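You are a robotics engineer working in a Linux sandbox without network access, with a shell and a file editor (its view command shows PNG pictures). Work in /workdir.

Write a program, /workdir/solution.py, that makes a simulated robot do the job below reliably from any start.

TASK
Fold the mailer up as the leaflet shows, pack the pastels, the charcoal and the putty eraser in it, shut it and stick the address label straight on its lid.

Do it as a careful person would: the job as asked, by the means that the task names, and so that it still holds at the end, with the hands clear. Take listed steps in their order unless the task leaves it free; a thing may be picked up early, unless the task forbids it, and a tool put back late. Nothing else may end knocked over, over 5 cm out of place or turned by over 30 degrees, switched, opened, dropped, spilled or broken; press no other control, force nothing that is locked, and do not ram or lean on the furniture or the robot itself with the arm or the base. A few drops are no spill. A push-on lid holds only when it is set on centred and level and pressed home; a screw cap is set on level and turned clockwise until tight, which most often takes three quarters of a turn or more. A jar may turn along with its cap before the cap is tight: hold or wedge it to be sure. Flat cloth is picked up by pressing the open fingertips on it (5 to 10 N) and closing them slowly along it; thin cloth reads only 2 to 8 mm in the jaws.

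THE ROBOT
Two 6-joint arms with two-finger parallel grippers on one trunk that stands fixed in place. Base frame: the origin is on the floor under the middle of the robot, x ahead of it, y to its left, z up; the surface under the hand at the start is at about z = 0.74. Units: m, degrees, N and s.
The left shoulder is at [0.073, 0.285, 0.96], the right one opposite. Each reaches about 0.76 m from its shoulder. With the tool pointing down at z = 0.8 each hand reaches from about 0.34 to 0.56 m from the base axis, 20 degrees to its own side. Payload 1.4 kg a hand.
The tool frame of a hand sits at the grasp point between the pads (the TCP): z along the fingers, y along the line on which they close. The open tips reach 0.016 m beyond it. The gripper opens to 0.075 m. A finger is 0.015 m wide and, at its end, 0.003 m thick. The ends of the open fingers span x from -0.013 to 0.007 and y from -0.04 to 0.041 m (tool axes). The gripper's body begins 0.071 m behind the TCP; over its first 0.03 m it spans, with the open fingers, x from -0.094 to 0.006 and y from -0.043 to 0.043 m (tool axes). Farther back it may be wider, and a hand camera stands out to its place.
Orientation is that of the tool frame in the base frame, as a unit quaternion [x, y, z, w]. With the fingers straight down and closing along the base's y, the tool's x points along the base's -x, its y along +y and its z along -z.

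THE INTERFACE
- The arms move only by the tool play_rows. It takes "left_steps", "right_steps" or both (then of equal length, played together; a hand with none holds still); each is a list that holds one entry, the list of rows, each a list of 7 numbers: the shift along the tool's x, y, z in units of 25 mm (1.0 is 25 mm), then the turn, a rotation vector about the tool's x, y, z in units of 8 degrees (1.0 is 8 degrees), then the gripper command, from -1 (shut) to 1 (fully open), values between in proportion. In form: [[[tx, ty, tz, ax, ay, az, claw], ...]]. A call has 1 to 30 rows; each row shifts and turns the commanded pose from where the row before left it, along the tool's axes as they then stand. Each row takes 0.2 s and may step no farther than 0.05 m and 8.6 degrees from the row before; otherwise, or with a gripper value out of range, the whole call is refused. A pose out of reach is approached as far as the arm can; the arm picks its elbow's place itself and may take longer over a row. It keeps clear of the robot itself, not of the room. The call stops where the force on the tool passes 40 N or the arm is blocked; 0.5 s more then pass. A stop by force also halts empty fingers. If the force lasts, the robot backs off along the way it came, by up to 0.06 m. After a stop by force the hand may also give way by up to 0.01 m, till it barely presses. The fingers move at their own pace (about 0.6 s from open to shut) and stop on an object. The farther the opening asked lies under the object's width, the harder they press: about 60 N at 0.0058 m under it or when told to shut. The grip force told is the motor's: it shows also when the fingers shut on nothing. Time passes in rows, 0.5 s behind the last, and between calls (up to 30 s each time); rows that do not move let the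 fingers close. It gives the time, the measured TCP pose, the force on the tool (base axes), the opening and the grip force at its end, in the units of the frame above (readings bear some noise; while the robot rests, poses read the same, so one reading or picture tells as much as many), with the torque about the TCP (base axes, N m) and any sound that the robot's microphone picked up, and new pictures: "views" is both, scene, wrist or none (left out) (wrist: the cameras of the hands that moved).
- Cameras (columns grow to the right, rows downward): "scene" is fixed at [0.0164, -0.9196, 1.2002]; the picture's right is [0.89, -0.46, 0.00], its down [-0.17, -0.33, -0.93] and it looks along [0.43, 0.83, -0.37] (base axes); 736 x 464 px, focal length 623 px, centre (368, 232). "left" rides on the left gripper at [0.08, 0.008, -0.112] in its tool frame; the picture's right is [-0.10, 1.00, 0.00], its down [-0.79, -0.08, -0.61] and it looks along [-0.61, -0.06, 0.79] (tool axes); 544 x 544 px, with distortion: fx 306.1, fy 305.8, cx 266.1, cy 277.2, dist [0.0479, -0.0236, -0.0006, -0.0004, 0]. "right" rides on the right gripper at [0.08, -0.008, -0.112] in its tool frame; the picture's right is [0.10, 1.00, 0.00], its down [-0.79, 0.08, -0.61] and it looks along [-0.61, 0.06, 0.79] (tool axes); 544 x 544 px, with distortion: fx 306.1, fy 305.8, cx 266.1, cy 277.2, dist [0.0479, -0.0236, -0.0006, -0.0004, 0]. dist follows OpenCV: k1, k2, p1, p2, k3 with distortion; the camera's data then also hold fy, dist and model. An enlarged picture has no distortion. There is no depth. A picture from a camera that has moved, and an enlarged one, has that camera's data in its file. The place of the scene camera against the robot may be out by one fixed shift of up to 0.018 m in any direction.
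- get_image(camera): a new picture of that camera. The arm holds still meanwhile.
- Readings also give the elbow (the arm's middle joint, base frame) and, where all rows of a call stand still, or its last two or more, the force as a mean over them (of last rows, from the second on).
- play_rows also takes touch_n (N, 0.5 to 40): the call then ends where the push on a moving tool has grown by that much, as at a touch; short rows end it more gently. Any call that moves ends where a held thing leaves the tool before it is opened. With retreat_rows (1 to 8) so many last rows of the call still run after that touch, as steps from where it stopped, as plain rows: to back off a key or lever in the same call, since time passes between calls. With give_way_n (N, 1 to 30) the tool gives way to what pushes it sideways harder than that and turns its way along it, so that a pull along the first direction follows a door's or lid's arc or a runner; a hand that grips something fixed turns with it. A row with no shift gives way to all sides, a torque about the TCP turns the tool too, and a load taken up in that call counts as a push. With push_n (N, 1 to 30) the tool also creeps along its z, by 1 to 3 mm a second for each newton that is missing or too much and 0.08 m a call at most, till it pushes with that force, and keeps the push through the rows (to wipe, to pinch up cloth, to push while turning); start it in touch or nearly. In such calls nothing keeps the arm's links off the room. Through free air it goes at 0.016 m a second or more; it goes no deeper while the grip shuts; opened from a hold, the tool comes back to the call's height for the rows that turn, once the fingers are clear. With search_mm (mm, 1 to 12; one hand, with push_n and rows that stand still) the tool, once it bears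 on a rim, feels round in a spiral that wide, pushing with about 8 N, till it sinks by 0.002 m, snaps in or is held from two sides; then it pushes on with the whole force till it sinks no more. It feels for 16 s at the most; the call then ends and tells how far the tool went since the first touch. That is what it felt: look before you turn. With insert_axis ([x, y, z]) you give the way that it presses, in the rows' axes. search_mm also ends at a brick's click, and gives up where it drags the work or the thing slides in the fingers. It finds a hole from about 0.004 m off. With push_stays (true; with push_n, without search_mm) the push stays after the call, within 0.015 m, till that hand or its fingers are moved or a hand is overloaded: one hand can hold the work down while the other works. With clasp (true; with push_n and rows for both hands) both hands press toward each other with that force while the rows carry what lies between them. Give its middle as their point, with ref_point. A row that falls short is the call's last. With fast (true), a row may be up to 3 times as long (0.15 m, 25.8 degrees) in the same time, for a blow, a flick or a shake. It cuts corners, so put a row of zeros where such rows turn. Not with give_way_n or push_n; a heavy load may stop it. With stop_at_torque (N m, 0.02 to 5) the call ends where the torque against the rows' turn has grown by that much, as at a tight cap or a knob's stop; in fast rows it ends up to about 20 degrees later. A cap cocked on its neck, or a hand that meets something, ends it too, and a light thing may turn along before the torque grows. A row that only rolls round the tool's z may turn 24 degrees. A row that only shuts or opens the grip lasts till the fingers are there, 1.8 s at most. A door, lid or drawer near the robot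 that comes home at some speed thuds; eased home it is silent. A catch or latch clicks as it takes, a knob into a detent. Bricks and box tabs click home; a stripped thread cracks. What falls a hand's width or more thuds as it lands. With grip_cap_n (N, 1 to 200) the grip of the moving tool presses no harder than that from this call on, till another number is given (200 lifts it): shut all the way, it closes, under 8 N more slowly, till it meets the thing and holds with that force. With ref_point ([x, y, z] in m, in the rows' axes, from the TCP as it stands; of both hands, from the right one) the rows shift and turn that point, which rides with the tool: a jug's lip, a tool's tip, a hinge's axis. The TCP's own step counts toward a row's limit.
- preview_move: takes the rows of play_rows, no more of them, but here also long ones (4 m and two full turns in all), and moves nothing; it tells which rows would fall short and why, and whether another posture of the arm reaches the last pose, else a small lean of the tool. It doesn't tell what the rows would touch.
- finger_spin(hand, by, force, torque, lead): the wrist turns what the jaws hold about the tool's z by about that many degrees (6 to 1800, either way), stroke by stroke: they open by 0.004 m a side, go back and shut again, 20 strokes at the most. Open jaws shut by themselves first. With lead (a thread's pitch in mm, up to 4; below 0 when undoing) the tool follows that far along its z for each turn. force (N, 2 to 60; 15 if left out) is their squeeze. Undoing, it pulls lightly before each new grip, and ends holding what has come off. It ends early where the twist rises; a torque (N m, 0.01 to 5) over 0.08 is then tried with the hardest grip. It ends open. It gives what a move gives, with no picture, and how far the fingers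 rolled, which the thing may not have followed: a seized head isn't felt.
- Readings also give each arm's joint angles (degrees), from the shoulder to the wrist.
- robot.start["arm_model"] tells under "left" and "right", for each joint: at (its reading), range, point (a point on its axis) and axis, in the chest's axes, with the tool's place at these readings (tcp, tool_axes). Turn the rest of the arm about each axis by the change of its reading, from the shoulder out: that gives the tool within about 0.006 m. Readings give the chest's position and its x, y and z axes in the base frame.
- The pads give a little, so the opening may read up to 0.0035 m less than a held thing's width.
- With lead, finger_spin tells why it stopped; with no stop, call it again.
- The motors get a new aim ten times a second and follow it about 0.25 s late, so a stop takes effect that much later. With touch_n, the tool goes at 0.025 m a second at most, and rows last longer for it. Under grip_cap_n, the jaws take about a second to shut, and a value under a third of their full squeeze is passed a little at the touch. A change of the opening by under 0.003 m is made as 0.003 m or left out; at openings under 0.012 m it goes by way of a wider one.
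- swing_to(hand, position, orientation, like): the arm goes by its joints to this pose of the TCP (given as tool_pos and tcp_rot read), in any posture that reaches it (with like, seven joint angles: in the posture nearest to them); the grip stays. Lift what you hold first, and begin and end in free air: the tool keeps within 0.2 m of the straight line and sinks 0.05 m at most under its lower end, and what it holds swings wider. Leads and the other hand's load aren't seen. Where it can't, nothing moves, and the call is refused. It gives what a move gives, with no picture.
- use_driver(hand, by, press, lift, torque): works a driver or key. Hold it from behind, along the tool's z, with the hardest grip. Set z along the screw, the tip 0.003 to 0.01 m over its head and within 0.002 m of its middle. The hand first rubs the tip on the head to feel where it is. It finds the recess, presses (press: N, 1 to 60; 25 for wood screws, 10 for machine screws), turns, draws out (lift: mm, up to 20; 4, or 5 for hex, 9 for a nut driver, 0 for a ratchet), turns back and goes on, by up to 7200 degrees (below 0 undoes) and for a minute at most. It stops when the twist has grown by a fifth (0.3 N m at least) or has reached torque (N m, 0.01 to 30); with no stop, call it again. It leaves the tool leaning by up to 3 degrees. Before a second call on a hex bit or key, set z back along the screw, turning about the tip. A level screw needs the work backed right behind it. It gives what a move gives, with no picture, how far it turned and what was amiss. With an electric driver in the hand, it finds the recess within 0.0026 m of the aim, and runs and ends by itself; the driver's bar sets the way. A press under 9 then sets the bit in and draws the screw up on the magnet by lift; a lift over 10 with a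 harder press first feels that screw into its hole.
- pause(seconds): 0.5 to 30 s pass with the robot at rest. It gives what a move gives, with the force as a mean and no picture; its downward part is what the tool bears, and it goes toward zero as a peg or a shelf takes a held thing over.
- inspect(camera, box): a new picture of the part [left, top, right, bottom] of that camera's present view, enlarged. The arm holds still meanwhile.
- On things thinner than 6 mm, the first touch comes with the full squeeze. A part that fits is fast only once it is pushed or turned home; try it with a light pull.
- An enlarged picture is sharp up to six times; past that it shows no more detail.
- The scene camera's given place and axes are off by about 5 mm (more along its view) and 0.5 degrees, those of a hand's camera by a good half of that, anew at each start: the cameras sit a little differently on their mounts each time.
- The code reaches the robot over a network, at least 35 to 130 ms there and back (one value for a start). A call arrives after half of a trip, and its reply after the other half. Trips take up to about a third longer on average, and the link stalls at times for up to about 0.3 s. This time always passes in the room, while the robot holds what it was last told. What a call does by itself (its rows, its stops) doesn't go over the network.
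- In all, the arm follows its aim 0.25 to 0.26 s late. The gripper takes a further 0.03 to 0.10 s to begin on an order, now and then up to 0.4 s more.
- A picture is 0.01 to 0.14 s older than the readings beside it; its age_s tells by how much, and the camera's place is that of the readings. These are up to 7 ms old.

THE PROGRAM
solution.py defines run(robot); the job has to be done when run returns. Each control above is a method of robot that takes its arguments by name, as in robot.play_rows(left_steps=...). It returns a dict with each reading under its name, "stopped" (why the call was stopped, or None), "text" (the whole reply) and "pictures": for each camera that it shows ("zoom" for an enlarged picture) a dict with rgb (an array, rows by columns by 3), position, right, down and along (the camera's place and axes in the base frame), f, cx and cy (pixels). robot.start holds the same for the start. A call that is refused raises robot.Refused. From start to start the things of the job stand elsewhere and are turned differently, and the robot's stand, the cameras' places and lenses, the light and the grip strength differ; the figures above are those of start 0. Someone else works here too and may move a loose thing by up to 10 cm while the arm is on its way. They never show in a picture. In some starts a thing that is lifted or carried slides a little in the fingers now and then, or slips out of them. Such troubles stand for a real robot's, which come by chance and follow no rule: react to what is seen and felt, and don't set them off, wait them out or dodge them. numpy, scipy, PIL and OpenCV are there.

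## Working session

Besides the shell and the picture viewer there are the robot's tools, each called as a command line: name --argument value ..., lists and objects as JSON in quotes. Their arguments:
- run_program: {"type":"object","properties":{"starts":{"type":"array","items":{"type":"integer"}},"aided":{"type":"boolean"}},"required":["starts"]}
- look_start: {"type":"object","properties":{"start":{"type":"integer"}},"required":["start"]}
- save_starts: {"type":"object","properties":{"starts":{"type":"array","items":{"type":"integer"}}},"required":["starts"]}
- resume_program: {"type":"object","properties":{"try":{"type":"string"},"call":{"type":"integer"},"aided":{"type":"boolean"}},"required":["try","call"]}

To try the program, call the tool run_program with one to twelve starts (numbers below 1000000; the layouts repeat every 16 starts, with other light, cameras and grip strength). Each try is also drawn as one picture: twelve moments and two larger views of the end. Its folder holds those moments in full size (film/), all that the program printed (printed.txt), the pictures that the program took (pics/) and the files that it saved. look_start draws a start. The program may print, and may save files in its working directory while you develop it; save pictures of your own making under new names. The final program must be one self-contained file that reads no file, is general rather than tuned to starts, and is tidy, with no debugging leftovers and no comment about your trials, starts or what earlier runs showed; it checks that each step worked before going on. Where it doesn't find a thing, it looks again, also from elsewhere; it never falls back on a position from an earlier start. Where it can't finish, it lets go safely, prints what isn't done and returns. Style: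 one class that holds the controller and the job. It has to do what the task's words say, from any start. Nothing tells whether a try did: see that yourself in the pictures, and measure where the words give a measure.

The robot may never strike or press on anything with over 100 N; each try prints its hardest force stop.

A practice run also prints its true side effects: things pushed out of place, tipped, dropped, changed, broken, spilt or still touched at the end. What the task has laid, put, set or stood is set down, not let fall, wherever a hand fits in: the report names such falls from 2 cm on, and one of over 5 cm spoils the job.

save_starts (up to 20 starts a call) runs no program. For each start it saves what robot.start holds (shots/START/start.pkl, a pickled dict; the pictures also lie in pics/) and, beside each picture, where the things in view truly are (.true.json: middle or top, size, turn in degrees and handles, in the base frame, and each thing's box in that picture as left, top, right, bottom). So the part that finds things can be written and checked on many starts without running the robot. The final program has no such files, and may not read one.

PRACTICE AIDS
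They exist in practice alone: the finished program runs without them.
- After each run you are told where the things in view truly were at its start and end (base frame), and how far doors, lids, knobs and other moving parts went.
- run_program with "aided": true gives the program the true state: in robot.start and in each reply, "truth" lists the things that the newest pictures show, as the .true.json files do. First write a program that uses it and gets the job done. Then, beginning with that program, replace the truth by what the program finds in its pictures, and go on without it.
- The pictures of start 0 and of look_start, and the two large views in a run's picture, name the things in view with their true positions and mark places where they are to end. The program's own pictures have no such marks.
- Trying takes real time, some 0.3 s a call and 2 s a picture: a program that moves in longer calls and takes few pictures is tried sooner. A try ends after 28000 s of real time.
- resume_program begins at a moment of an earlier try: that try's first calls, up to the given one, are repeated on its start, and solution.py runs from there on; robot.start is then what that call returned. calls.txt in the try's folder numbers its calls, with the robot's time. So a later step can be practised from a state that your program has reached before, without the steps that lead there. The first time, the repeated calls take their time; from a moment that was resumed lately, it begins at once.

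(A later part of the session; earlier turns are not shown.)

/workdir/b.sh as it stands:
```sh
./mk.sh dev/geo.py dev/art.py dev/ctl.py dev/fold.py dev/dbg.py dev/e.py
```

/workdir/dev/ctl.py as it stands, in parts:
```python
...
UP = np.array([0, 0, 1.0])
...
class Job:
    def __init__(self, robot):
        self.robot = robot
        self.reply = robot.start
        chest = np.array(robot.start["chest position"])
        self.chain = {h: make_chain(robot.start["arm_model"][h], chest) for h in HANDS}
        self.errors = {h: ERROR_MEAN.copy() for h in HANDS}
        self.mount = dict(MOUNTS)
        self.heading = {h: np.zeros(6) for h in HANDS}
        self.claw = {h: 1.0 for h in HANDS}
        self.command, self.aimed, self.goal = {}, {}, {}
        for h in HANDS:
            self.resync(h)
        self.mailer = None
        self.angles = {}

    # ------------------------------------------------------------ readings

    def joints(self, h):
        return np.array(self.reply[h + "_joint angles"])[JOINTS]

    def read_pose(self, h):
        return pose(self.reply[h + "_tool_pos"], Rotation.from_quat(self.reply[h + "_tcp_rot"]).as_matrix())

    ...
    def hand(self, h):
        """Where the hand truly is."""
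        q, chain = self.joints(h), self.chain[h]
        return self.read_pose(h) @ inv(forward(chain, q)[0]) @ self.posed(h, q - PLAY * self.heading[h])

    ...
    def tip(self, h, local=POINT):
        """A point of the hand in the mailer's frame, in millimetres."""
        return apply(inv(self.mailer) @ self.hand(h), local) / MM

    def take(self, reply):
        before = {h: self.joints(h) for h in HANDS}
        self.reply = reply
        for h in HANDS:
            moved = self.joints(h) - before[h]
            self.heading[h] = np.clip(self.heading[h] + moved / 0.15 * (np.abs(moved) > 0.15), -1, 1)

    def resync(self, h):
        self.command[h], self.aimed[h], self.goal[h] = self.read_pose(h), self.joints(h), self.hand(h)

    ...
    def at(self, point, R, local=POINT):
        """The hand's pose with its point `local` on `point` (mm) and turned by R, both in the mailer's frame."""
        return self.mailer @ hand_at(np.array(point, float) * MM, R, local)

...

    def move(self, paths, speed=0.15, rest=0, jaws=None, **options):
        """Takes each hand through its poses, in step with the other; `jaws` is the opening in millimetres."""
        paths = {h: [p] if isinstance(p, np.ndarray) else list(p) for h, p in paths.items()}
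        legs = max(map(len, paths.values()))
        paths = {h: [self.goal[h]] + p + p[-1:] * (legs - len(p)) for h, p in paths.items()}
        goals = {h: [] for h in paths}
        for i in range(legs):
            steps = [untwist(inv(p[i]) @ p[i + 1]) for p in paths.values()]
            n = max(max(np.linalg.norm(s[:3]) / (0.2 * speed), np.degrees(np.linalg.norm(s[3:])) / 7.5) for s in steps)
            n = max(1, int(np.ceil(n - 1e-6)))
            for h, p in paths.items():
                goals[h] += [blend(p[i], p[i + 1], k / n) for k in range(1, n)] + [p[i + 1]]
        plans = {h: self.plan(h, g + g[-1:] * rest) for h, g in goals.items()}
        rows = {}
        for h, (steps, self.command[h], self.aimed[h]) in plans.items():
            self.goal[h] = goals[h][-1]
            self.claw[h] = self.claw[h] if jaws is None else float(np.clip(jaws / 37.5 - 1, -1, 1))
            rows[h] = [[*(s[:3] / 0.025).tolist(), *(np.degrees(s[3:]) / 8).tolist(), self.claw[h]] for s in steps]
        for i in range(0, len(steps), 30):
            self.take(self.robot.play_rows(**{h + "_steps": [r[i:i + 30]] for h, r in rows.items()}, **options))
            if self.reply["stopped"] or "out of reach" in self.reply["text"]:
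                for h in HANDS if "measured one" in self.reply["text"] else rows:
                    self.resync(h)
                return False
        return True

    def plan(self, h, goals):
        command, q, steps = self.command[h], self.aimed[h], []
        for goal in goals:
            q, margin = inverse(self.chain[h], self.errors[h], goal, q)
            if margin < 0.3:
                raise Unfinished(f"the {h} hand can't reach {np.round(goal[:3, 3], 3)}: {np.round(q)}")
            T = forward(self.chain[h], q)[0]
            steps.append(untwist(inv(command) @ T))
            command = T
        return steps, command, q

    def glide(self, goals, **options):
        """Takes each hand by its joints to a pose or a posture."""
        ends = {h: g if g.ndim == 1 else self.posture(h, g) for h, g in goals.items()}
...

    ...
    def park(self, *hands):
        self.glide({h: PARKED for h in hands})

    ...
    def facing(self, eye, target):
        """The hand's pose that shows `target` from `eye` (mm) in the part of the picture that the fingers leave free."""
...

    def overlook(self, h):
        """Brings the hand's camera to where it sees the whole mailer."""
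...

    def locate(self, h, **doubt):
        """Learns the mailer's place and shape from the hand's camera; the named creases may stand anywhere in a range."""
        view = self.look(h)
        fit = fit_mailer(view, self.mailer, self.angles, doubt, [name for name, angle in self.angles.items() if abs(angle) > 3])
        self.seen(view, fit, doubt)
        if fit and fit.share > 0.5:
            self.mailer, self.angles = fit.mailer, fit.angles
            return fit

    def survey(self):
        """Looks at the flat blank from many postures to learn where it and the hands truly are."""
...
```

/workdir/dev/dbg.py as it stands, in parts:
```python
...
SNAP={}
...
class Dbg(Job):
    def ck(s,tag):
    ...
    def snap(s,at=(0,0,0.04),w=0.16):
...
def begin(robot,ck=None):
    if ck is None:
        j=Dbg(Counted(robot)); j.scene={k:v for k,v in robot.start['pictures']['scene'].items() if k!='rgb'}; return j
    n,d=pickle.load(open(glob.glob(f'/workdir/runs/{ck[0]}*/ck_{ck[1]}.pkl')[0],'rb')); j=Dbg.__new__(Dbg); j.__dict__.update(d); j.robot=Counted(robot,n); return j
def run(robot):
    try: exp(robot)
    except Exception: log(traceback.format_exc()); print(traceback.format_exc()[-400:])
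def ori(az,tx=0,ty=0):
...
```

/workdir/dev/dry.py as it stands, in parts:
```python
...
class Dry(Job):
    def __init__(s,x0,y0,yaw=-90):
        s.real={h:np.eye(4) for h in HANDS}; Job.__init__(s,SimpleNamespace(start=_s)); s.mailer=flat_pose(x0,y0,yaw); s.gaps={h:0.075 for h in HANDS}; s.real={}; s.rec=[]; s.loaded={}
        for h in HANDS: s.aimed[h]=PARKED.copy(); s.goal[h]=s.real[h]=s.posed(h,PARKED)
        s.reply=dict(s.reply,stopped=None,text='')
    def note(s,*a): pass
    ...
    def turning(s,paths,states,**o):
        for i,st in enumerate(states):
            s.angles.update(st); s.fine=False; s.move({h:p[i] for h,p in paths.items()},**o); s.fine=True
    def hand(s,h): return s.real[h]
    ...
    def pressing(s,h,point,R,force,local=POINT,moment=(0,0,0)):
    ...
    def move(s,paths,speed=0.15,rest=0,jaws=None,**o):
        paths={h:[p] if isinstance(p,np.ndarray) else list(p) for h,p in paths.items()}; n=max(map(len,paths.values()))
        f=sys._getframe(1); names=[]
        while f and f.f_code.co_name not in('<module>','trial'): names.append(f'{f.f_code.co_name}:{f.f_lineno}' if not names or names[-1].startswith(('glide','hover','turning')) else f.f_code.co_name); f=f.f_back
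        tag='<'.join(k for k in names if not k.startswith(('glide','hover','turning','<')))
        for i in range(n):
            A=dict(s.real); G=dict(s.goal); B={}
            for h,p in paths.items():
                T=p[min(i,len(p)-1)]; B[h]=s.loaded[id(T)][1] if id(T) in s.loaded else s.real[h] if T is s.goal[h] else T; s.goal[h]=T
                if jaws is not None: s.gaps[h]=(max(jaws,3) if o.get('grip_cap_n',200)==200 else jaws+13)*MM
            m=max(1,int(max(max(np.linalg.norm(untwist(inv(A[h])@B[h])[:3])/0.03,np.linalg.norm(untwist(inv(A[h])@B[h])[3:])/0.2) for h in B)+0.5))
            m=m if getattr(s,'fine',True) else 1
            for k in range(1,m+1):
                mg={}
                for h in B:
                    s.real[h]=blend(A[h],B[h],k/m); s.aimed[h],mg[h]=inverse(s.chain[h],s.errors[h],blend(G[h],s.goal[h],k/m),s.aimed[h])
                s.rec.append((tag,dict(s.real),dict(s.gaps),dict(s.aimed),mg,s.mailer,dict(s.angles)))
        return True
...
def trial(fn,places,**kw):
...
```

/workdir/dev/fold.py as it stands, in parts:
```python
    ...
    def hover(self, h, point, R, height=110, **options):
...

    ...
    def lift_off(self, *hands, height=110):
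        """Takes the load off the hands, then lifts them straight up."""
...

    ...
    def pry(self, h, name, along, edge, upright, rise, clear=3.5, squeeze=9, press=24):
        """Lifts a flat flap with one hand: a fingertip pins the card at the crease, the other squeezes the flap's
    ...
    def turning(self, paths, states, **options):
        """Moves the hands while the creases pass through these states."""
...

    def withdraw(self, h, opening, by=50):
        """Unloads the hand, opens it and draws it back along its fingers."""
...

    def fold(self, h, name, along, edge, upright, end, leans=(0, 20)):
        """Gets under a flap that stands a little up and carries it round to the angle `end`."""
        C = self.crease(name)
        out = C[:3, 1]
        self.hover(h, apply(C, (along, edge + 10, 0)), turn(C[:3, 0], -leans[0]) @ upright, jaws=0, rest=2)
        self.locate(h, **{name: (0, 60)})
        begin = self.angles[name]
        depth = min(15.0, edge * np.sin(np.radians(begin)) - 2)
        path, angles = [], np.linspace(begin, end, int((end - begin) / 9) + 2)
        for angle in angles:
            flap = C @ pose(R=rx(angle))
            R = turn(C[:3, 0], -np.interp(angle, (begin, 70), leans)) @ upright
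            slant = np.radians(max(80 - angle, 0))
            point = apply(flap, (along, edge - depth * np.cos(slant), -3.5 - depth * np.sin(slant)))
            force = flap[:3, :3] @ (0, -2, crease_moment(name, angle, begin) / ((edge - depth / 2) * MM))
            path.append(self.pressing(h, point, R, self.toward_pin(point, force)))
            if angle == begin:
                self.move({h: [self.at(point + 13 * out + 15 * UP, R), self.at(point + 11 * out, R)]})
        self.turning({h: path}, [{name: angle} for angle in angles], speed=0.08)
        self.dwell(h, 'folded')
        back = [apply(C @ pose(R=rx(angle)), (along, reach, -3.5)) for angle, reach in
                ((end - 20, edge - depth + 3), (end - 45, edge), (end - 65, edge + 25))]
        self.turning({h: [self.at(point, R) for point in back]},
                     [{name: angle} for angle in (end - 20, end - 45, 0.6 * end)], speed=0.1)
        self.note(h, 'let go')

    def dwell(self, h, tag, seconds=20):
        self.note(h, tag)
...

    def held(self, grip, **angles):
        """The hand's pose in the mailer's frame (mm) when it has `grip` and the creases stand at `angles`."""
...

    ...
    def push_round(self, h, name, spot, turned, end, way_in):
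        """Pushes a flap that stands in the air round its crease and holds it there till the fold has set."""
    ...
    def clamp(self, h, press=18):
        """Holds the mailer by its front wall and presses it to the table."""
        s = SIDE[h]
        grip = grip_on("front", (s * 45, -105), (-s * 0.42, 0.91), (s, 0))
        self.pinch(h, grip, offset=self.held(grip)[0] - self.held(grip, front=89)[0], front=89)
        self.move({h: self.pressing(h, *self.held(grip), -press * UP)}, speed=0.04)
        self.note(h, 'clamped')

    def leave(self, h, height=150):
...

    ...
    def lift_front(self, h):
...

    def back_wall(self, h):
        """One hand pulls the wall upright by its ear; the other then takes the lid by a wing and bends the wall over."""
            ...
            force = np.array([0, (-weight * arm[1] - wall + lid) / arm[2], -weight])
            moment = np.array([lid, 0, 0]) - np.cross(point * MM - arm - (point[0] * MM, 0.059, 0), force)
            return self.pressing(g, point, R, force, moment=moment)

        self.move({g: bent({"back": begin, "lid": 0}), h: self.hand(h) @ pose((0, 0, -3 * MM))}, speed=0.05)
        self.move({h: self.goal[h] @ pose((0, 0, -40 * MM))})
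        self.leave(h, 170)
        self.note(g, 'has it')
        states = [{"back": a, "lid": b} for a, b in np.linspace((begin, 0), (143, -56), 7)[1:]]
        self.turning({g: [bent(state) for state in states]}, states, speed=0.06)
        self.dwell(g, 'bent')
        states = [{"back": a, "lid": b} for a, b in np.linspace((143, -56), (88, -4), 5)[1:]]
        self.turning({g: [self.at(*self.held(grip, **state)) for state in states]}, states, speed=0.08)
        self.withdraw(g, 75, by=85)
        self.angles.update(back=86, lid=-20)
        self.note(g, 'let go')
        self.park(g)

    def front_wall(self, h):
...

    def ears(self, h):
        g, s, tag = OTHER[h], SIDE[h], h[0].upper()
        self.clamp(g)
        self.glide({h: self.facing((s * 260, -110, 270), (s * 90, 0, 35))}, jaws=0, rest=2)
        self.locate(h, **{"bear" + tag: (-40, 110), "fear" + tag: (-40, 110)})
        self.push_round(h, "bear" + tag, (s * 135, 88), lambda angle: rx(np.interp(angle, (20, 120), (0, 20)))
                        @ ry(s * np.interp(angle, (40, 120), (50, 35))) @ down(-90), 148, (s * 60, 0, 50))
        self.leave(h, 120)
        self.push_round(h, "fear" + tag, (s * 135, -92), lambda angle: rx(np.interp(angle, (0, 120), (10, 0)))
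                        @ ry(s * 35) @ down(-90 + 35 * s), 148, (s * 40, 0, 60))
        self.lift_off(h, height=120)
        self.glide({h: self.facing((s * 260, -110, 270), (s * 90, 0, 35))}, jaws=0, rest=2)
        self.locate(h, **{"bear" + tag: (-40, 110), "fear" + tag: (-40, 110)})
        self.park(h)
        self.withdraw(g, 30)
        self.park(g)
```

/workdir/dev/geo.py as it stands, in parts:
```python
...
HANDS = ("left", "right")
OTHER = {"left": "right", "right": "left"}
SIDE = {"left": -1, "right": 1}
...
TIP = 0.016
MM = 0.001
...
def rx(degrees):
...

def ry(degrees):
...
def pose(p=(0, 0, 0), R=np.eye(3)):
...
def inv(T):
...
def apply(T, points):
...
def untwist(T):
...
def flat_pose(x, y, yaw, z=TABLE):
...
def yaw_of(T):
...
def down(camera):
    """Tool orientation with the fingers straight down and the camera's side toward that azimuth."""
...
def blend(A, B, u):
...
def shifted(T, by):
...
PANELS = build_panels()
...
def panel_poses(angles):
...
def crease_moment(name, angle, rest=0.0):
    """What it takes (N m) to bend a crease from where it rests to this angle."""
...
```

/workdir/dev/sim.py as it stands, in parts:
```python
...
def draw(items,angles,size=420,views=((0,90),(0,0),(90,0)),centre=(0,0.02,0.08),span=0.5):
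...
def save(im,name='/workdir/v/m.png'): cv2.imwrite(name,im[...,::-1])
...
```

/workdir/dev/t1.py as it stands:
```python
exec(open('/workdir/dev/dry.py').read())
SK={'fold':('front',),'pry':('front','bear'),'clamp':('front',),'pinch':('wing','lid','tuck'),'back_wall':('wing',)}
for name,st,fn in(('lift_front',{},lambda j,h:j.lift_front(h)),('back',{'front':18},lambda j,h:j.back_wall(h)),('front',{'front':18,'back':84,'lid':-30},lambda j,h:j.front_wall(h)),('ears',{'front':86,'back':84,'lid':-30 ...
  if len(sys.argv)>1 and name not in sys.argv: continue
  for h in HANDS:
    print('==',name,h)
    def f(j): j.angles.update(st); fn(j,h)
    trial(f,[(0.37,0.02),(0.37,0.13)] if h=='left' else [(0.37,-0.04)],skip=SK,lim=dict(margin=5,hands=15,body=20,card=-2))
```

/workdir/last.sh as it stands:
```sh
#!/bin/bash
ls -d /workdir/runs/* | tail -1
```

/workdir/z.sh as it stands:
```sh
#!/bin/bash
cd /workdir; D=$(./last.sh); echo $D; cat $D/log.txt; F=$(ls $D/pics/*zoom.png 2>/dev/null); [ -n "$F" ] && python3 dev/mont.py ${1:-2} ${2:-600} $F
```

resume_program --try "037_start13" --call 102 --aided true

```text
start 13: the program ran to its end; ended at 316 s after 25 calls; force stops 0; side effects: kit mailer front is still touched; picture: runs/038_start13/film.png
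truly, at the start (base frame, m): mailer middle [0.376, 0.023, 0.741], turned -99.0 degrees; pastels middle [0.502, -0.299, 0.757], turned -73.0 degrees; mailer inside top [0.38, 0.023, 0.743], turned -99.0 degrees; charcoal middle [0.429, -0.317, 0.756], turned -79.0 degrees; putty eraser middle [0.369, -0.342, 0.756], turned -68.0 degrees; label middle [0.398, 0.38, 0.815], turned -90.0 degrees; mailer front wall middle [0.283, 0.038, 0.741], turned to 0.0 degrees (shut 90.0, open 0.0); mailer right inner wall middle [0.343, -0.185, 0.741], turned to 0.0 degrees (shut 90.0, open 0.0); mailer right wall top middle [0.349, -0.147, 0.741], turned to 0.0 degrees (shut 90.0, open 0.0); mailer left front ear middle [0.303, 0.158, 0.741], turned to -0.0 degrees (shut 90.0, open 0.0); mailer right outer wall middle [0.355, -0.109, 0.741], turned to -0.0 degrees (shut 90.0, open 0.0); mailer right front ear middle [0.265, -0.082, 0.741], turned to -0.0 degrees (shut 90.0, open 0.0); picking board middle [0.439, -0.315, 0.744], turned -76.0 degrees; mailer left outer wall middle [0.397, 0.156, 0.741], turned to -0.0 degrees (shut 90.0, open 0.0); mailer right back ear middle [0.449, -0.111, 0.741], turned to 0.0 degrees (shut 90.0, open 0.0); mailer left wall top middle [0.403, 0.194, 0.741], turned to 0.0 degrees (shut 90.0, open 0.0)
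truly, at the end (base frame, m): mailer middle [0.4, 0.045, 0.742], turned -98.0 degrees; pastels middle [0.502, -0.299, 0.757], turned -73.0 degrees; mailer inside top [0.404, 0.044, 0.743], turned -98.0 degrees; charcoal middle [0.429, -0.317, 0.756], turned -79.0 degrees; putty eraser middle [0.369, -0.342, 0.756], turned -68.0 degrees; label middle [0.398, 0.38, 0.815], turned -90.0 degrees; mailer front wall middle [0.341, 0.053, 0.777], turned to 89.1 degrees (shut 90.0, open 0.0); mailer right front ear middle [0.323, -0.067, 0.776], turned to -0.9 degrees (shut 90.0, open 0.0); mailer right outer wall middle [0.381, -0.088, 0.742], turned to 0.1 degrees (shut 90.0, open 0.0); mailer back wall middle [0.464, 0.036, 0.777], turned to 80.1 degrees (shut 90.0, open 0.0); mailer right wall top middle [0.375, -0.126, 0.742], turned to 0.1 degrees (shut 90.0, open 0.0); mailer right back ear middle [0.453, -0.085, 0.774], turned to -14.0 degrees (shut 90.0, open 0.0); mailer left front ear middle [0.357, 0.173, 0.776], turned to -0.9 degrees (shut 90.0, open 0.0); mailer right inner wall middle [0.37, -0.164, 0.742], turned to -0.0 degrees (shut 90.0, open 0.0); mailer right lid wing middle [0.491, -0.083, 0.855], turned to 0.0 degrees (shut 90.0, open 0.0); mailer lid middle [0.507, 0.029, 0.855], turned to -30.2 degrees (shut 90.0, open 0.0)
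truly, parts that move: mailer front wall turns from 90 (shut) to 0 (open) degrees: 0 at the start, 0 to 141.5 on the way, 89.1 at the end; mailer right inner wall turns from 90 (shut) to 0 (open) degrees: 0 at the start, 0 to 0 on the way, -0 at the end; mailer right wall top turns from 90 (shut) to 0 (open) degrees: 0 at the start, 0 to 0.1 on the way, 0.1 at the end; mailer left front ear turns from 90 (shut) to 0 (open) degrees: -0 at the start, -13.4 to -0 on the way, -0.9 at the end; mailer right outer wall turns from 90 (shut) to 0 (open) degrees: -0 at the start, -0 to 0.5 on the way, 0.1 at the end; mailer right front ear turns from 90 (shut) to 0 (open) degrees: -0 at the start, -13.4 to -0 on the way, -0.9 at the end; mailer left outer wall turns from 90 (shut) to 0 (open) degrees: -0 at the start, -1.8 to -0 on the way, -0 at the end; mailer right back ear turns from 90 (shut) to 0 (open) degrees: 0 at the start, -28.9 to 0 on the way, -14 at the end
CK walls 121
py", line 692, in glide
    ends = {h: g if g.ndim == 1 else self.posture(h, g) for h, g in goals.items()}
                                     ~~~~~~~~~~~~^^^^^^
  File "solution.py", line 642, in posture
    raise Unfinished(f"the {h} hand can't reach {np.round(goal[:3, 3], 3)}: {np.round(q)}")
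<run_path>.Unfinished: the left hand can't reach [0.53  0.227 0.825]: [ -6.  80.  26.  93.  40. -17.]
```

```bash
cd /workdir && ./z.sh 3 420
```

```text
/workdir/runs/038_start13
104 SEE l 0.96/384 mv -0.9,1.0,0.1 err -0,3,-1 bearL=-14 back=82 lid=-29 bearR=-14
108 hold r p 48.1,19.5,-3.5 d 34,-20,-24 F 3,-4,26 g0 back=82 bearL=-14
110 SEE l 0.93/120 mv 2.5,0.3,-0.3 err 3,2,-1 front=18
112 folded l p -26.6,-9.9,43.5 d -7,-2,-11 F -2,-6,11 g0 M(0.397,0.043,0.741,-98.0,t0) fearL=-9 fearR=-9 front=140
113 folded l p -26.3,-9.3,42.6 d -8,-2,-10 F -0,-4,8 g0 fearL=-13 fearR=-13 front=142
114 let go l p -29.7,-74.6,97.8 d -2,-3,-3 F 1,3,-1 g0 fearL=-1 fearR=-1 front=84
120 SEE r 0.97/479 mv 0.1,5.1,0.2 err 3,8,-1 fearL=-1 front=84 fearR=0
CK walls call 121 t 305.9
123 astride r p 47.8,-64.3,49.2 d -3,0,-2 F 4,-2,1 g45 M(0.396,0.043,0.741,-98.0,t0) 
124 pinched r p 44.9,-60.1,49.4 d 0,0,-2 F 4,-3,1 g3 M(0.4,0.045,0.742,-98.0,t0) back=80 front=89
125 clamped r p 48.8,-61.8,45.1 d 20,-9,-13 F -1,-2,23 g3 
127 SEE l 0.91/332 mv -3.7,0.1,-0.2 err 1,5,-1 fearL=-1 bearL=-13
Traceback (most recent call last):
  File "solution.py", line 1138, in run
    try: exp(robot)
         ~~~^^^^^^^
  File "solution.py", line 1160, in exp
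    j.ears('left'); j.overlook('left'); j.locate('left'); j.park('left'); j.ck('earsL')
    ~~~~~~^^^^^^^^
  File "solution.py", line 1059, in ears
    self.push_round(h, "bear" + tag, (s * 135, 88), lambda angle: rx(np.interp(angle, (20, 120), (0, 20)))
    ~~~~~~~~~~~~~~~^^^^^^^^^^^^^^^^^^^^^^^^^^^^^^^^^^^^^^^^^^^^^^^^^^^^^^^^^^^^^^^^^^^^^^^^^^^^^^^^^^^^^^^
  File "solution.py", line 975, in push_round
    self.glide({h: self.at(start + way_in, turned(rest))}, jaws=0)
    ~~~~~~~~~~^^^^^^^^^^^^^^^^^^^^^^^^^^^^^^^^^^^^^^^^^^^^^^^^^^^^
  File "solution.py", line 692, in glide
    ends = {h: g if g.ndim == 1 else self.posture(h, g) for h, g in goals.items()}
                                     ~~~~~~~~~~~~^^^^^^
  File "solution.py", line 642, in posture
    raise Unfinished(f"the {h} hand can't reach {np.round(goal[:3, 3], 3)}: {np.round(q)}")
<run_path>.Unfinished: the left hand can't reach [0.53  0.227 0.825]: [ -6.  80.  26.  93.  40. -17.]
```

```bash
cd /workdir && python3 - <<'E'
s=open('dev/fold.py').read()
s=s.replace('''        self.move({h: self.pressing(h, *self.held(grip), -press * UP)}, speed=0.04)
''','''        self.mailer = self.home
        self.move({h: self.at(*self.held(grip))}, speed=0.06, rest=1)
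        self.move({h: self.pressing(h, *self.held(grip), -press * UP)}, speed=0.04)
''')
s=s.replace("rx(np.interp(angle, (20, 120), (0, 20)))","rx(np.interp(angle, (20, 120), (12, 20)))").replace("148, (s * 60, 0, 50))","148, (s * 45, -10, 30))")
s=s.replace("(143, -56), 7)","(147, -58), 7)").replace("np.linspace((143, -56), (88, -4), 5)","np.linspace((147, -58), (102, -14), 5)")
open('dev/fold.py','w').write(s)
s=open('dev/dry.py').read()
s=s.replace("s.mailer=flat_pose(x0,y0,yaw);","s.home=s.mailer=flat_pose(x0,y0,yaw);")
open('dev/dry.py','w').write(s)
s=open('dev/t1.py').read()
s=s.replace("{'front':86,'back':84,'lid':-30}","{'front':86,'back':82,'lid':-30,'bearL':-15,'bearR':-15}").replace("[(0.37,0.02),(0.37,0.13)] if h=='left' else [(0.37,-0.04)]","[(0.37,0.0),(0.37,0.13)] if h=='left' and name!='ears' else [(0.37,-0.04)] if name!='ears' else [(0.375,-0.04),(0.375,0.13)]")
open('dev/t1.py','w').write(s)
E
python3 dev/t1.py ears
```

```text
== ears left
(0.375, -0.04)
(0.375, 0.13)
== ears right
(0.375, -0.04)
(0.375, 0.13)
```

```bash
cd /workdir && cat > dev/e.py <<'E'
def exp(robot):
    j=begin(robot,('038_start13','walls')); j.robot.truth=robot.start['truth']; j.home=flat_pose(0.37,0.04,-90)
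    SNAP['bent']=((0,0.03,0.08),0.2)
    j.ears('left'); j.overlook('right'); j.locate('right'); j.park('right'); j.ck('earsL')
    j.snap((0,0.03,0.08),0.2)
    j.ears('right'); j.overlook('left'); j.locate('left'); j.park('left'); j.ck('ears')
    j.snap((0,0.03,0.08),0.2)
E
sed -i 's/except Exception: log(traceback.format_exc()); print(traceback.format_exc()\[-400:\])/except Exception as e: log("EXC",repr(e)[:200],[f"{f.name}:{f.lineno}" for f in traceback.extract_tb(e.__traceback__)][1:])/' dev/dbg.py; ./b.sh
```

```text
built
```

resume_program --try "038_start13" --call 121 --aided true

```text
start 13: the program ran to its end; ended at 508 s after 65 calls; force stops 0; side effects: none; picture: runs/039_start13/film.png
truly, at the start (base frame, m): mailer middle [0.376, 0.023, 0.741], turned -99.0 degrees; pastels middle [0.502, -0.299, 0.757], turned -73.0 degrees; mailer inside top [0.38, 0.023, 0.743], turned -99.0 degrees; charcoal middle [0.429, -0.317, 0.756], turned -79.0 degrees; putty eraser middle [0.369, -0.342, 0.756], turned -68.0 degrees; label middle [0.398, 0.38, 0.815], turned -90.0 degrees; mailer front wall middle [0.283, 0.038, 0.741], turned to 0.0 degrees (shut 90.0, open 0.0); mailer right inner wall middle [0.343, -0.185, 0.741], turned to 0.0 degrees (shut 90.0, open 0.0); mailer right wall top middle [0.349, -0.147, 0.741], turned to 0.0 degrees (shut 90.0, open 0.0); mailer left front ear middle [0.303, 0.158, 0.741], turned to -0.0 degrees (shut 90.0, open 0.0); mailer right outer wall middle [0.355, -0.109, 0.741], turned to -0.0 degrees (shut 90.0, open 0.0); mailer right front ear middle [0.265, -0.082, 0.741], turned to -0.0 degrees (shut 90.0, open 0.0); picking board middle [0.439, -0.315, 0.744], turned -76.0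 degrees; mailer left outer wall middle [0.397, 0.156, 0.741], turned to -0.0 degrees (shut 90.0, open 0.0); mailer right back ear middle [0.449, -0.111, 0.741], turned to 0.0 degrees (shut 90.0, open 0.0); mailer left wall top middle [0.403, 0.194, 0.741], turned to 0.0 degrees (shut 90.0, open 0.0)
truly, at the end (base frame, m): mailer middle [0.376, 0.038, 0.741], turned -90.0 degrees; pastels middle [0.502, -0.299, 0.757], turned -73.0 degrees; mailer inside top [0.38, 0.038, 0.743], turned -90.0 degrees; charcoal middle [0.429, -0.317, 0.756], turned -79.0 degrees; putty eraser middle [0.369, -0.342, 0.756], turned -68.0 degrees; label middle [0.398, 0.38, 0.815], turned -90.0 degrees; label feeder middle [0.424, 0.38, 0.777], turned -90.0 degrees; mailer left inner wall middle [0.377, 0.25, 0.742], turned to -0.0 degrees (shut 90.0, open 0.0); picking board middle [0.439, -0.315, 0.744], turned -76.0 degrees; mailer left wall top middle [0.377, 0.211, 0.742], turned to 0.9 degrees (shut 90.0, open 0.0); mailer right inner wall middle [0.374, -0.173, 0.742], turned to -0.0 degrees (shut 90.0, open 0.0); mailer left front ear middle [0.34, 0.128, 0.778], turned to 103.4 degrees (shut 90.0, open 0.0); mailer left outer wall middle [0.377, 0.172, 0.742], turned to 0.2 degrees (shut 90.0, open 0.0); mailer left back ear middle [0.431, 0.142, 0.784], turned to 69.5 degrees (shut 90.0, open 0.0); mailer right wall top middle [0.374, -0.134, 0.742], turned to 0.1 degrees (shut 90.0, open 0.0); mailer left lid wing middle [0.523, 0.151, 0.829], turned to 1.1 degrees (shut 90.0, open 0.0)
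truly, parts that move: mailer front wall turns from 90 (shut) to 0 (open) degrees: 0 at the start, 0 to 141.5 on the way, 84.8 at the end; mailer right inner wall turns from 90 (shut) to 0 (open) degrees: 0 at the start, 0 to 0 on the way, -0 at the end; mailer right wall top turns from 90 (shut) to 0 (open) degrees: 0 at the start, 0 to 0.1 on the way, 0.1 at the end; mailer left front ear turns from 90 (shut) to 0 (open) degrees: -0 at the start, -13.4 to 172 on the way, 103.4 at the end; mailer right outer wall turns from 90 (shut) to 0 (open) degrees: -0 at the start, -0 to 0.6 on the way, 0.1 at the end; mailer right front ear turns from 90 (shut) to 0 (open) degrees: -0 at the start, -13.4 to 171.8 on the way, 103.4 at the end; mailer left outer wall turns from 90 (shut) to 0 (open) degrees: -0 at the start, -0 to 0.2 on the way, 0.2 at the end; mailer right back ear turns from 90 (shut) to 0 (open) degrees: 0 at the start, -14 to 143.3 on the way, 85.6 at the end
CK earsL 153
CK ears 185
```

```bash
cd /workdir && ./z.sh 3 420
```

```text
/workdir/runs/039_start13
123 astride r p 47.8,-63.9,48.8 d -3,-0,-2 F 4,-3,1 g45 M(0.396,0.043,0.741,-98.0,t0) 
124 pinched r p 45.4,-60.1,49.1 d -0,0,-2 F 4,-3,1 g3 M(0.399,0.045,0.742,-98.0,t0) back=80 front=89
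126 clamped r p 47.2,-53.3,45.8 d 19,-18,-12 F -0,-0,19 g3 M(0.378,0.045,0.742,-90.0,t0) back=79 front=86 lid=-30
128 SEE l 0.90/331 mv -4.9,12.1,-0.8 err 0,4,-1 fearL=-1 bearL=-13
130 behind l p -130.1,97.4,27.9 d 3,3,-5 F 0,-0,3 g0 bearL=-12 topL=1
131 bent l p -63.8,49.8,42.5 d 3,7,1 F -2,-4,2 g0 M(0.384,0.033,0.742,-96.0,t0) back=69 bearL=116 wingL=1
132 snap 
133 bent l p -63.8,50.6,42.5 d 3,6,1 F -2,-4,2 g0 M(0.383,0.034,0.742,-95.0,t0) bearL=118
135 let go l p -146.4,21.4,68.4 d 1,-4,3 F 0,-1,-2 g0 bearL=70
139 behind l p -135.9,-90.4,34.1 d 1,3,-2 F -0,-0,2 g0 M(0.382,0.035,0.742,-95.0,t0) 
140 bent l p -62.3,-48.1,36.9 d 5,-9,4 F -2,5,-2 g0 M(0.378,0.038,0.742,-92.0,t0) fearL=172
141 bent l p -62.0,-48.6,36.9 d 5,-9,4 F -2,2,-1 g0 
143 let go l p -143.2,-27.3,74.1 d 1,-1,4 F 1,1,-3 g0 fearL=104
146 SEE l 0.89/342 mv 7.4,-2.0,-1.6 err 0,2,-0 fearL=104 bearL=70
152 SEE r 0.97/442 mv 1.9,5.0,0.3 err 2,7,-0 
CK earsL call 153 t 407.8
154 snap 
156 astride l p -46.3,-68.4,50.8 d 1,5,-4 F 0,-0,2 g45 front=85 lid=-33
157 pinched l p -44.9,-63.9,50.7 d -0,4,-3 F -1,-4,4 g2 M(0.377,0.037,0.741,-92.0,t0) front=89
159 clamped l p -45.9,-54.0,48.2 d -15,-13,-11 F -1,-1,22 g3 M(0.375,0.039,0.742,-91.0,t0) front=86
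161 SEE r 0.91/228 mv 3.3,8.0,-1.2 err 2,3,-0 bearL=73(70) bearR=-14 fearR=-1
163 behind r p 127.2,105.6,17.6 d -1,2,-3 F 0,-5,3 g0 bearR=-13
164 bent r p 63.2,59.8,42.6 d -3,3,3 F 2,-1,2 g0 back=55 bearR=143
165 bent r p 63.5,60.3,42.5 d -3,3,3 F 1,-1,2 g0 M(0.376,0.039,0.742,-90.0,t0) 
167 let go r p 146.7,31.6,73.5 d -2,-8,3 F -1,3,-1 g0 bearR=86
171 behind r p 136.8,-84.2,34.7 d -2,-1,-2 F 0,-0,2 g0 
172 bent r p 60.6,-46.4,37.0 d -3,-10,4 F -1,3,-1 g0 back=60 fearR=170
173 bent r p 60.6,-47.1,37.2 d -3,-10,4 F -0,3,-0 g0 fearR=172
175 let go r p 143.9,-23.1,74.5 d -2,-5,3 F -0,-0,-2 g0 fearR=103
178 SEE r 0.95/286 mv -0.1,0.9,0.2 err 1,3,-1 bearL=75(70) front=82(86) bearR=86 fearR=102
184 SEE l 0.97/467 mv -2.2,2.3,-0.3 err -1,5,-1 
CK ears call 185 t 507.6
186 snap M(0.376,0.038,0.741,-90.0,t0) 
```

View /workdir/v/m.png

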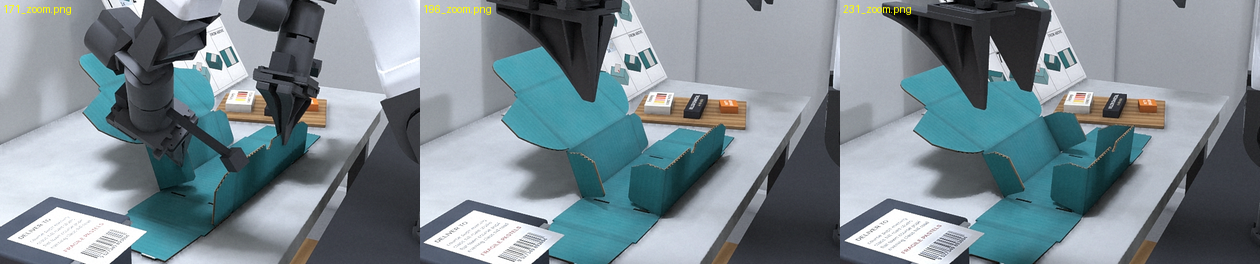

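```bash
cd /workdir
python3 - <<'E'
s=open('dev/ctl.py').read()
old=s[s.index("    def move(self"):s.index("    def plan(self")]
new='''    def move(self, paths, speed=0.15, rest=0, jaws=None, **options):
        """Takes each hand through its poses, in step with the other; `jaws` is the opening (mm), or one for each pose."""
        paths = {h: [p] if isinstance(p, np.ndarray) else list(p) for h, p in paths.items()}
        legs = max(map(len, paths.values()))
        paths = {h: [self.goal[h]] + p + p[-1:] * (legs - len(p)) for h, p in paths.items()}
        goals, marks = {h: [] for h in paths}, []
        for i in range(legs):
            steps = [untwist(inv(p[i]) @ p[i + 1]) for p in paths.values()]
            n = max(max(np.linalg.norm(s[:3]) / (0.2 * speed), np.degrees(np.linalg.norm(s[3:])) / 7.5) for s in steps)
            n = max(1, int(np.ceil(n - 1e-6)))
            marks.append(n + (marks[-1] if marks else -1))
            for h, p in paths.items():
                goals[h] += [blend(p[i], p[i + 1], k / n) for k in range(1, n)] + [p[i + 1]]
        plans = {h: self.plan(h, g + g[-1:] * rest) for h, g in goals.items()}
        rows = {}
        for h, (steps, self.command[h], self.aimed[h]) in plans.items():
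            claws = self.claw[h] if jaws is None else np.clip(np.divide(jaws, 37.5) - 1, -1, 1)
            claws = np.interp(range(len(steps)), marks, np.broadcast_to(claws, legs))
            self.goal[h], self.claw[h] = goals[h][-1], float(claws[-1])
            rows[h] = [np.r_[s[:3] / 0.025, np.degrees(s[3:]) / 8, claw].tolist() for s, claw in zip(steps, claws)]
        for i in range(0, len(steps), 30):
            self.take(self.robot.play_rows(**{h + "_steps": [r[i:i + 30]] for h, r in rows.items()}, **options))
            if self.reply["stopped"] or "out of reach" in self.reply["text"]:
                for h in HANDS if "measured one" in self.reply["text"] else rows:
                    self.resync(h)
                return False
        return True

'''
s=s.replace(old,new)
s=s.replace('''        for h in HANDS:
            moved = self.joints(h) - before[h]
            self.heading[h] = np.clip(self.heading[h] + moved / 0.15 * (np.abs(moved) > 0.15), -1, 1)
''','''        for h in HANDS:
            moved = self.joints(h) - before[h]
            self.heading[h] = np.clip(self.heading[h] + moved / 0.15 * (np.abs(moved) > 0.15), -1, 1)
        if self.carrier:
            h, grip = self.carrier
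            T = self.hand(h) @ grip
            self.mailer = flat_pose(T[0, 3], T[1, 3], yaw_of(T))

    def attach(self, h):
        """From now on the mailer is taken to move with this hand."""
        self.carrier = h, inv(self.hand(h)) @ self.mailer
''').replace("        self.mailer = None\n","        self.mailer = self.carrier = None\n")
s=s.replace('''            self.mailer, self.angles = fit.mailer, fit.angles
''','''            self.mailer, self.angles = fit.mailer, fit.angles
            if self.carrier:
                self.attach(self.carrier[0])
''')
open('dev/ctl.py','w').write(s)

s=open('dev/fold.py').read()
s=s.replace('''        self.turning({h: path}, [{name: angle} for angle in angles], speed=0.08)
        self.dwell(h, 'bent')
        angles = np.linspace(end, 0.6 * end - 15, 6)[1:]''','''        self.turning({h: path}, [{name: angle} for angle in angles], speed=0.08)
        for _ in range(3):
            miss = (point - self.tip(h)) @ normal
            self.note(h, 'miss %.0f' % miss)
            if miss < 2:
                break
            self.move({h: shifted(self.goal[h], self.mailer[:3, :3] @ normal * min(1.5 * miss, 12) * MM)}, speed=0.05)
        self.dwell(h, 'bent')
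        angles = np.linspace(end, 0.6 * end - 15, 6)[1:]''')
s=s.replace('''        self.note(h, 'clamped')
''','''        self.attach(h)
        self.note(h, 'clamped')

    def unclamp(self, h):
        self.carrier = None
        self.withdraw(h, 30)
        self.park(h)
''')
s=s.replace("(s * 135, 88), lambda","(s * 136, 71), lambda")
old=s[s.index("    def ears(self"):]
new='''    def side_view(self, h, **doubt):
        self.glide({h: self.facing((SIDE[h] * 260, -110, 270), (SIDE[h] * 90, 0, 35))}, rest=2)
        return self.locate(h, **doubt)

    def ears(self, h):
        s, tag = SIDE[h], h[0].upper()
        self.side_view(h, **{"bear" + tag: (-40, 110), "fear" + tag: (-40, 110)})
        self.push_round(h, "bear" + tag, (s * 136, 71), lambda angle: rx(np.interp(angle, (20, 120), (12, 22)))
                        @ ry(s * np.interp(angle, (40, 120), (50, 30))) @ down(-90), 148, (s * 45, -10, 30))
        self.leave(h, 120)
        self.push_round(h, "fear" + tag, (s * 135, -85), lambda angle: rx(np.interp(angle, (0, 120), (10, 0)))
                        @ ry(s * 35) @ down(-90 + 35 * s), 140, (s * 40, 0, 60))
        self.lift_off(h, height=120)
        self.side_view(h, **{"bear" + tag: (-40, 110), "fear" + tag: (-40, 110)})
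        self.park(h)

    def side_wall(self, h):
        """Pries the inner wall's end up, rolls the side over the ears and pinches it home."""
        s, tag = SIDE[h], h[0].upper()
        names, y = [part + tag for part in ("outer", "top", "inner")], -6
        self.pry(h, names[2], -s * y, 68, rx(8) @ down(-90), 35)
        self.withdraw(h, 75, by=30)
        self.hover(h, (s * 235, y), rx(8) @ down(-90), height=100, jaws=0, rest=2)
        self.locate(h, **{names[2]: (0, 40)})
        begin = self.angles[names[2]]
        #            outer top inner, fingertip from the wall's end, lean, least opening
        stages = np.array([(0, 0, begin, min(15, 1.18 * begin - 2), 0, 0), (30, 8, 18, 18, 3, 0), (50, 18, 22, 24, 12, 0),
                           (62, 35, 35, 28, 22, 30), (68, 50, 50, 26, 25, 70), (82, 52, 52, 24, 25, 0),
                           (88, 60, 60, 22, 12, 0), (90, 72, 72, 17, 0, 0), (90, 84, 84, 15, 0, 0)])
        steps = np.linspace(0, len(stages) - 1, 3 * len(stages) - 2)
        path, states, gaps = [], [], []
        for step, (*angles, depth, lean, gap) in zip(steps, np.transpose([np.interp(steps, range(len(stages)), k) for k in stages.T])):
            states.append(dict(zip(names, angles)))
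            poses, R = panel_poses(states[-1]), rx(8) @ ry(s * lean) @ down(-90)
            slant = np.radians(max(80 - sum(angles), 0))
            thick = np.interp(sum(angles), (120, 200), (2, 0))
            point = apply(poses[names[2]], np.array([s * (244 - depth * np.cos(slant)), y, -thick - depth * np.sin(slant)]) * MM)
            force = poses[names[2]][:3, :3] @ (-2 * s * (step < 1.5), 0, max(crease_moment(names[2], angles[2], begin), 0.04) / ((68 - depth) * MM))
            across = R[:, 1] * np.sign(R[0, 1] * s)
            if step > 4:
                wall = poses[names[0]]
                touch = -apply(inv(wall), point)[2] / (across @ wall[:3, 2]) / MM
                gap = max(touch, gap)
                lever = np.cross(point - PANELS[names[0]].pivot, force) @ PANELS[names[0]].axis
                force = force + wall[:3, 2] * (crease_moment(names[0], angles[0]) - lever) / 0.055 * (gap == touch)
            local = np.array([0, -np.sign(R[0, 1] * s) * gap / 2 * MM, TIP])
            path.append(self.pressing(h, point / MM, R, force, local))
            gaps.append(gap)
            if step == 0:
                self.move({h: [self.at(point / MM + (s * 9, 0, 40), R), self.at(point / MM + (s * 7, 0, 0), R)]}, grip_cap_n=200)
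                self.note(h, 'behind')
        for i in range(0, len(path), 3):
            self.turning({h: path[i:i + 3]}, states[i:i + 3], jaws=gaps[i:i + 3], speed=0.07)
            self.note(h, 'roll %d' % (i // 3), np.array([0, -np.sign(R[0, 1] * s) * self.gap(h) / 2, TIP]))
        self.turning({h: [self.at((s * 95, y, 20), R)]}, [dict.fromkeys(names, 90)], jaws=0, speed=0.03, rest=4)
        self.note(h, 'squeezed')
        self.withdraw(h, 30, by=80)
        self.note(h, 'let go')
        self.side_view(h)
        self.park(h)
'''
s=s.replace(old,new)
open('dev/fold.py','w').write(s)
s=open('dev/dry.py').read()
s=s.replace("s.angles.update(st); s.fine=False; s.move({h:p[i] for h,p in paths.items()},**o); s.fine=True","s.angles.update(st); s.fine=False; s.move({h:p[i] for h,p in paths.items()},**{k:(v[i] if isinstance(v,list) else v) for k,v in o.items()}); s.fine=True")
s=s.replace("tag='<'.join(k for k in names if not k.startswith(('glide','hover','turning','<')))","tag='<'.join(k for k in names if not k.startswith(('glide','hover','turning','<')) and k!='f')")
open('dev/dry.py','w').write(s)
open('dev/t1.py','w').write('''exec(open('/workdir/dev/dry.py').read())
SK={'fold':('front',),'pry':('front','bear','inner'),'clamp':('front',),'pinch':('wing','lid','tuck'),'back_wall':('wing',),'ears':('front',),'side_wall':('front',)}
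W={'front':86,'back':82,'lid':-30}; EA={k+t:92 for k in('fear','bear') for t in 'LR'}
NEAR=lambda h:[(0.37,0.0),(0.37,0.13)] if h=='left' else [(0.37,-0.04)]
ALL=lambda h:[(0.375,-0.05),(0.375,0.13)]
for name,st,fn,pl in(('lift_front',{},lambda j,h:j.lift_front(h),NEAR),('back',{'front':18},lambda j,h:j.back_wall(h),NEAR),('front',{**W,'front':18},lambda j,h:j.front_wall(h),NEAR),
  ('ears',{**W,'bearL':-15,'bearR':-15},lambda j,h:(j.clamp(OTHER[h]),j.ears(h)),ALL),('side',{**W,**EA},lambda j,h:(j.clamp(OTHER[h]),j.side_wall(h)),ALL)):
  if len(sys.argv)>1 and name not in sys.argv: continue
  for h in HANDS:
    print('==',name,h)
    def f(j): j.angles.update(st); fn(j,h)
    j=trial(f,pl(h),skip=SK,lim=dict(margin=5,hands=15,body=20,card=-2))
''')
E
cat >> dev/t1.py <<'E'
if 'draw' in sys.argv:
    R=[r for r in j.rec if r[0].startswith('side_wall')]; R=R[-40::4]
    ims=[draw([(inv(M)@T['right'],g['right'],(200,60,60))],a,size=240,views=((0,0),),centre=(0.12,0,0.1),span=0.32) for _,T,g,q,mg,M,a in R]
    save(np.vstack([np.hstack(ims[:5]),np.hstack(ims[5:10])]))
E
python3 dev/t1.py ears side draw
```

```text
== ears left
(0.375, -0.05)
(0.375, 0.13)
== ears right
(0.375, -0.05)
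(0.375, 0.13)
== side left
(0.375, -0.05)
   card -3 pry:317<side_wall l wingL
   card -5 withdraw:362<side_wall l wingL
   card -24 side_wall:567 l innerL
   card -14 side_wall:569 l outerL
(0.375, 0.13)
   card -3 pry:317<side_wall l wingL
   card -5 withdraw:362<side_wall l wingL
   card -24 side_wall:567 l innerL
   card -14 side_wall:569 l outerL
== side right
(0.375, -0.05)
   card -3 pry:317<side_wall r wingR
   card -5 withdraw:362<side_wall r wingR
   card -24 side_wall:567 r innerR
   card -14 side_wall:569 r outerR
(0.375, 0.13)
   card -3 pry:317<side_wall r wingR
   card -5 withdraw:362<side_wall r wingR
   card -24 side_wall:567 r innerR
   card -14 side_wall:569 r outerR
```

View /workdir/v/m.png

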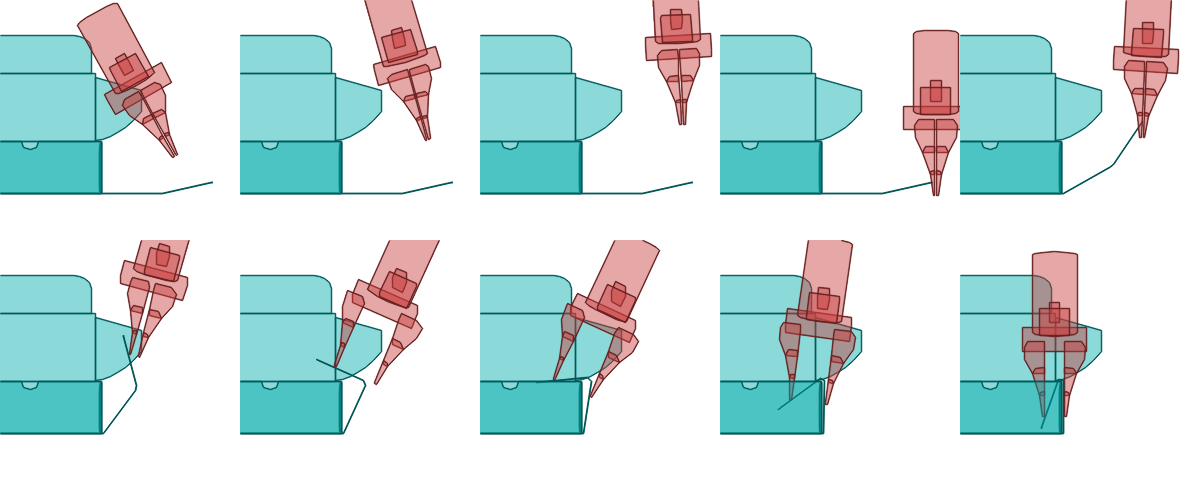

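```bash
cd /workdir && sed -i 's/68, rx(8) @ down(-90), 35)/68, rx(15) @ down(-90), 35)/' dev/fold.py && python3 - <<'E'
s=open('/workdir/dev/dbg.py').read()
s=s.replace("j.__dict__.update(d);","j.carrier=None; j.__dict__.update(d);")
open('/workdir/dev/dbg.py','w').write(s)
E
cat > dev/e.py <<'E'
def exp(robot):
    j=begin(robot,('038_start13','walls')); j.robot.truth=robot.start['truth']; j.home=flat_pose(0.367,0.04,-90)
    j.clamp('right'); j.ears('left'); j.unclamp('right')
    j.overlook('left'); j.locate('left'); j.clamp('left'); j.ears('right'); j.ck('ears')
    for k in ('roll 3','roll 5','squeezed'): SNAP[k]=((0.08,0.0,0.06),0.14)
    j.side_wall('right'); j.ck('sideR')
    j.snap((0.05,0.0,0.06),0.14)
E
./b.sh
```

```text
built
```

resume_program --try "038_start13" --call 121 --aided true

```text
start 13: the program ran to its end; ended at 548 s after 89 calls; force stops 0; side effects: kit mailer front is still touched; picture: runs/040_start13/film.png
truly, at the start (base frame, m): mailer middle [0.376, 0.023, 0.741], turned -99.0 degrees; pastels middle [0.502, -0.299, 0.757], turned -73.0 degrees; mailer inside top [0.38, 0.023, 0.743], turned -99.0 degrees; charcoal middle [0.429, -0.317, 0.756], turned -79.0 degrees; putty eraser middle [0.369, -0.342, 0.756], turned -68.0 degrees; label middle [0.398, 0.38, 0.815], turned -90.0 degrees; mailer front wall middle [0.283, 0.038, 0.741], turned to 0.0 degrees (shut 90.0, open 0.0); mailer right inner wall middle [0.343, -0.185, 0.741], turned to 0.0 degrees (shut 90.0, open 0.0); mailer right wall top middle [0.349, -0.147, 0.741], turned to 0.0 degrees (shut 90.0, open 0.0); mailer left front ear middle [0.303, 0.158, 0.741], turned to -0.0 degrees (shut 90.0, open 0.0); mailer right outer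 wall middle [0.355, -0.109, 0.741], turned to -0.0 degrees (shut 90.0, open 0.0); mailer right front ear middle [0.265, -0.082, 0.741], turned to -0.0 degrees (shut 90.0, open 0.0); picking board middle [0.439, -0.315, 0.744], turned -76.0 degrees; mailer left outer wall middle [0.397, 0.156, 0.741], turned to -0.0 degrees (shut 90.0, open 0.0); mailer right back ear middle [0.449, -0.111, 0.741], turned to 0.0 degrees (shut 90.0, open 0.0); mailer left wall top middle [0.403, 0.194, 0.741], turned to 0.0 degrees (shut 90.0, open 0.0)
truly, at the end (base frame, m): mailer middle [0.361, 0.038, 0.742], turned -90.0 degrees; pastels middle [0.502, -0.299, 0.757], turned -73.0 degrees; mailer inside top [0.365, 0.038, 0.743], turned -90.0 degrees; charcoal middle [0.429, -0.317, 0.756], turned -79.0 degrees; putty eraser middle [0.369, -0.342, 0.756], turned -68.0 degrees; label middle [0.398, 0.38, 0.815], turned -90.0 degrees; mailer left front ear middle [0.327, 0.128, 0.776], turned to 100.5 degrees (shut 90.0, open 0.0); mailer front wall middle [0.302, 0.038, 0.777], turned to 88.4 degrees (shut 90.0, open 0.0); mailer left outer wall middle [0.361, 0.172, 0.742], turned to 0.0 degrees (shut 90.0, open 0.0); mailer left back ear middle [0.412, 0.132, 0.784], turned to 93.6 degrees (shut 90.0, open 0.0); mailer left wall top middle [0.36, 0.211, 0.742], turned to 0.8 degrees (shut 90.0, open 0.0); mailer back wall middle [0.437, 0.039, 0.773], turned to 62.2 degrees (shut 90.0, open 0.0); mailer right front ear middle [0.329, -0.057, 0.776], turned to 90.3 degrees (shut 90.0, open 0.0); mailer left inner wall middle [0.36, 0.249, 0.742], turned to -0.0 degrees (shut 90.0, open 0.0); mailer right back ear middle [0.414, -0.055, 0.784], turned to 92.5 degrees (shut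 90.0, open 0.0); mailer right outer wall middle [0.362, -0.096, 0.742], turned to 0.0 degrees (shut 90.0, open 0.0)
truly, parts that move: mailer front wall turns from 90 (shut) to 0 (open) degrees: 0 at the start, 0 to 89.3 on the way, 88.4 at the end; mailer right inner wall turns from 90 (shut) to 0 (open) degrees: 0 at the start, 0 to 0.2 on the way, 0.2 at the end; mailer right wall top turns from 90 (shut) to 0 (open) degrees: 0 at the start, -0.2 to 0.1 on the way, -0.2 at the end; mailer left front ear turns from 90 (shut) to 0 (open) degrees: -0 at the start, -0.9 to 167.4 on the way, 100.5 at the end; mailer right outer wall turns from 90 (shut) to 0 (open) degrees: -0 at the start, -0 to 0.6 on the way, 0 at the end; mailer right front ear turns from 90 (shut) to 0 (open) degrees: -0 at the start, -0.9 to 155.5 on the way, 90.3 at the end; mailer left outer wall turns from 90 (shut) to 0 (open) degrees: -0 at the start, -0 to -0 on the way, 0 at the end; mailer right back ear turns from 90 (shut) to 0 (open) degrees: 0 at the start, -14 to 154.3 on the way, 92.5 at the end
CK ears 176
CK sideR 209
```

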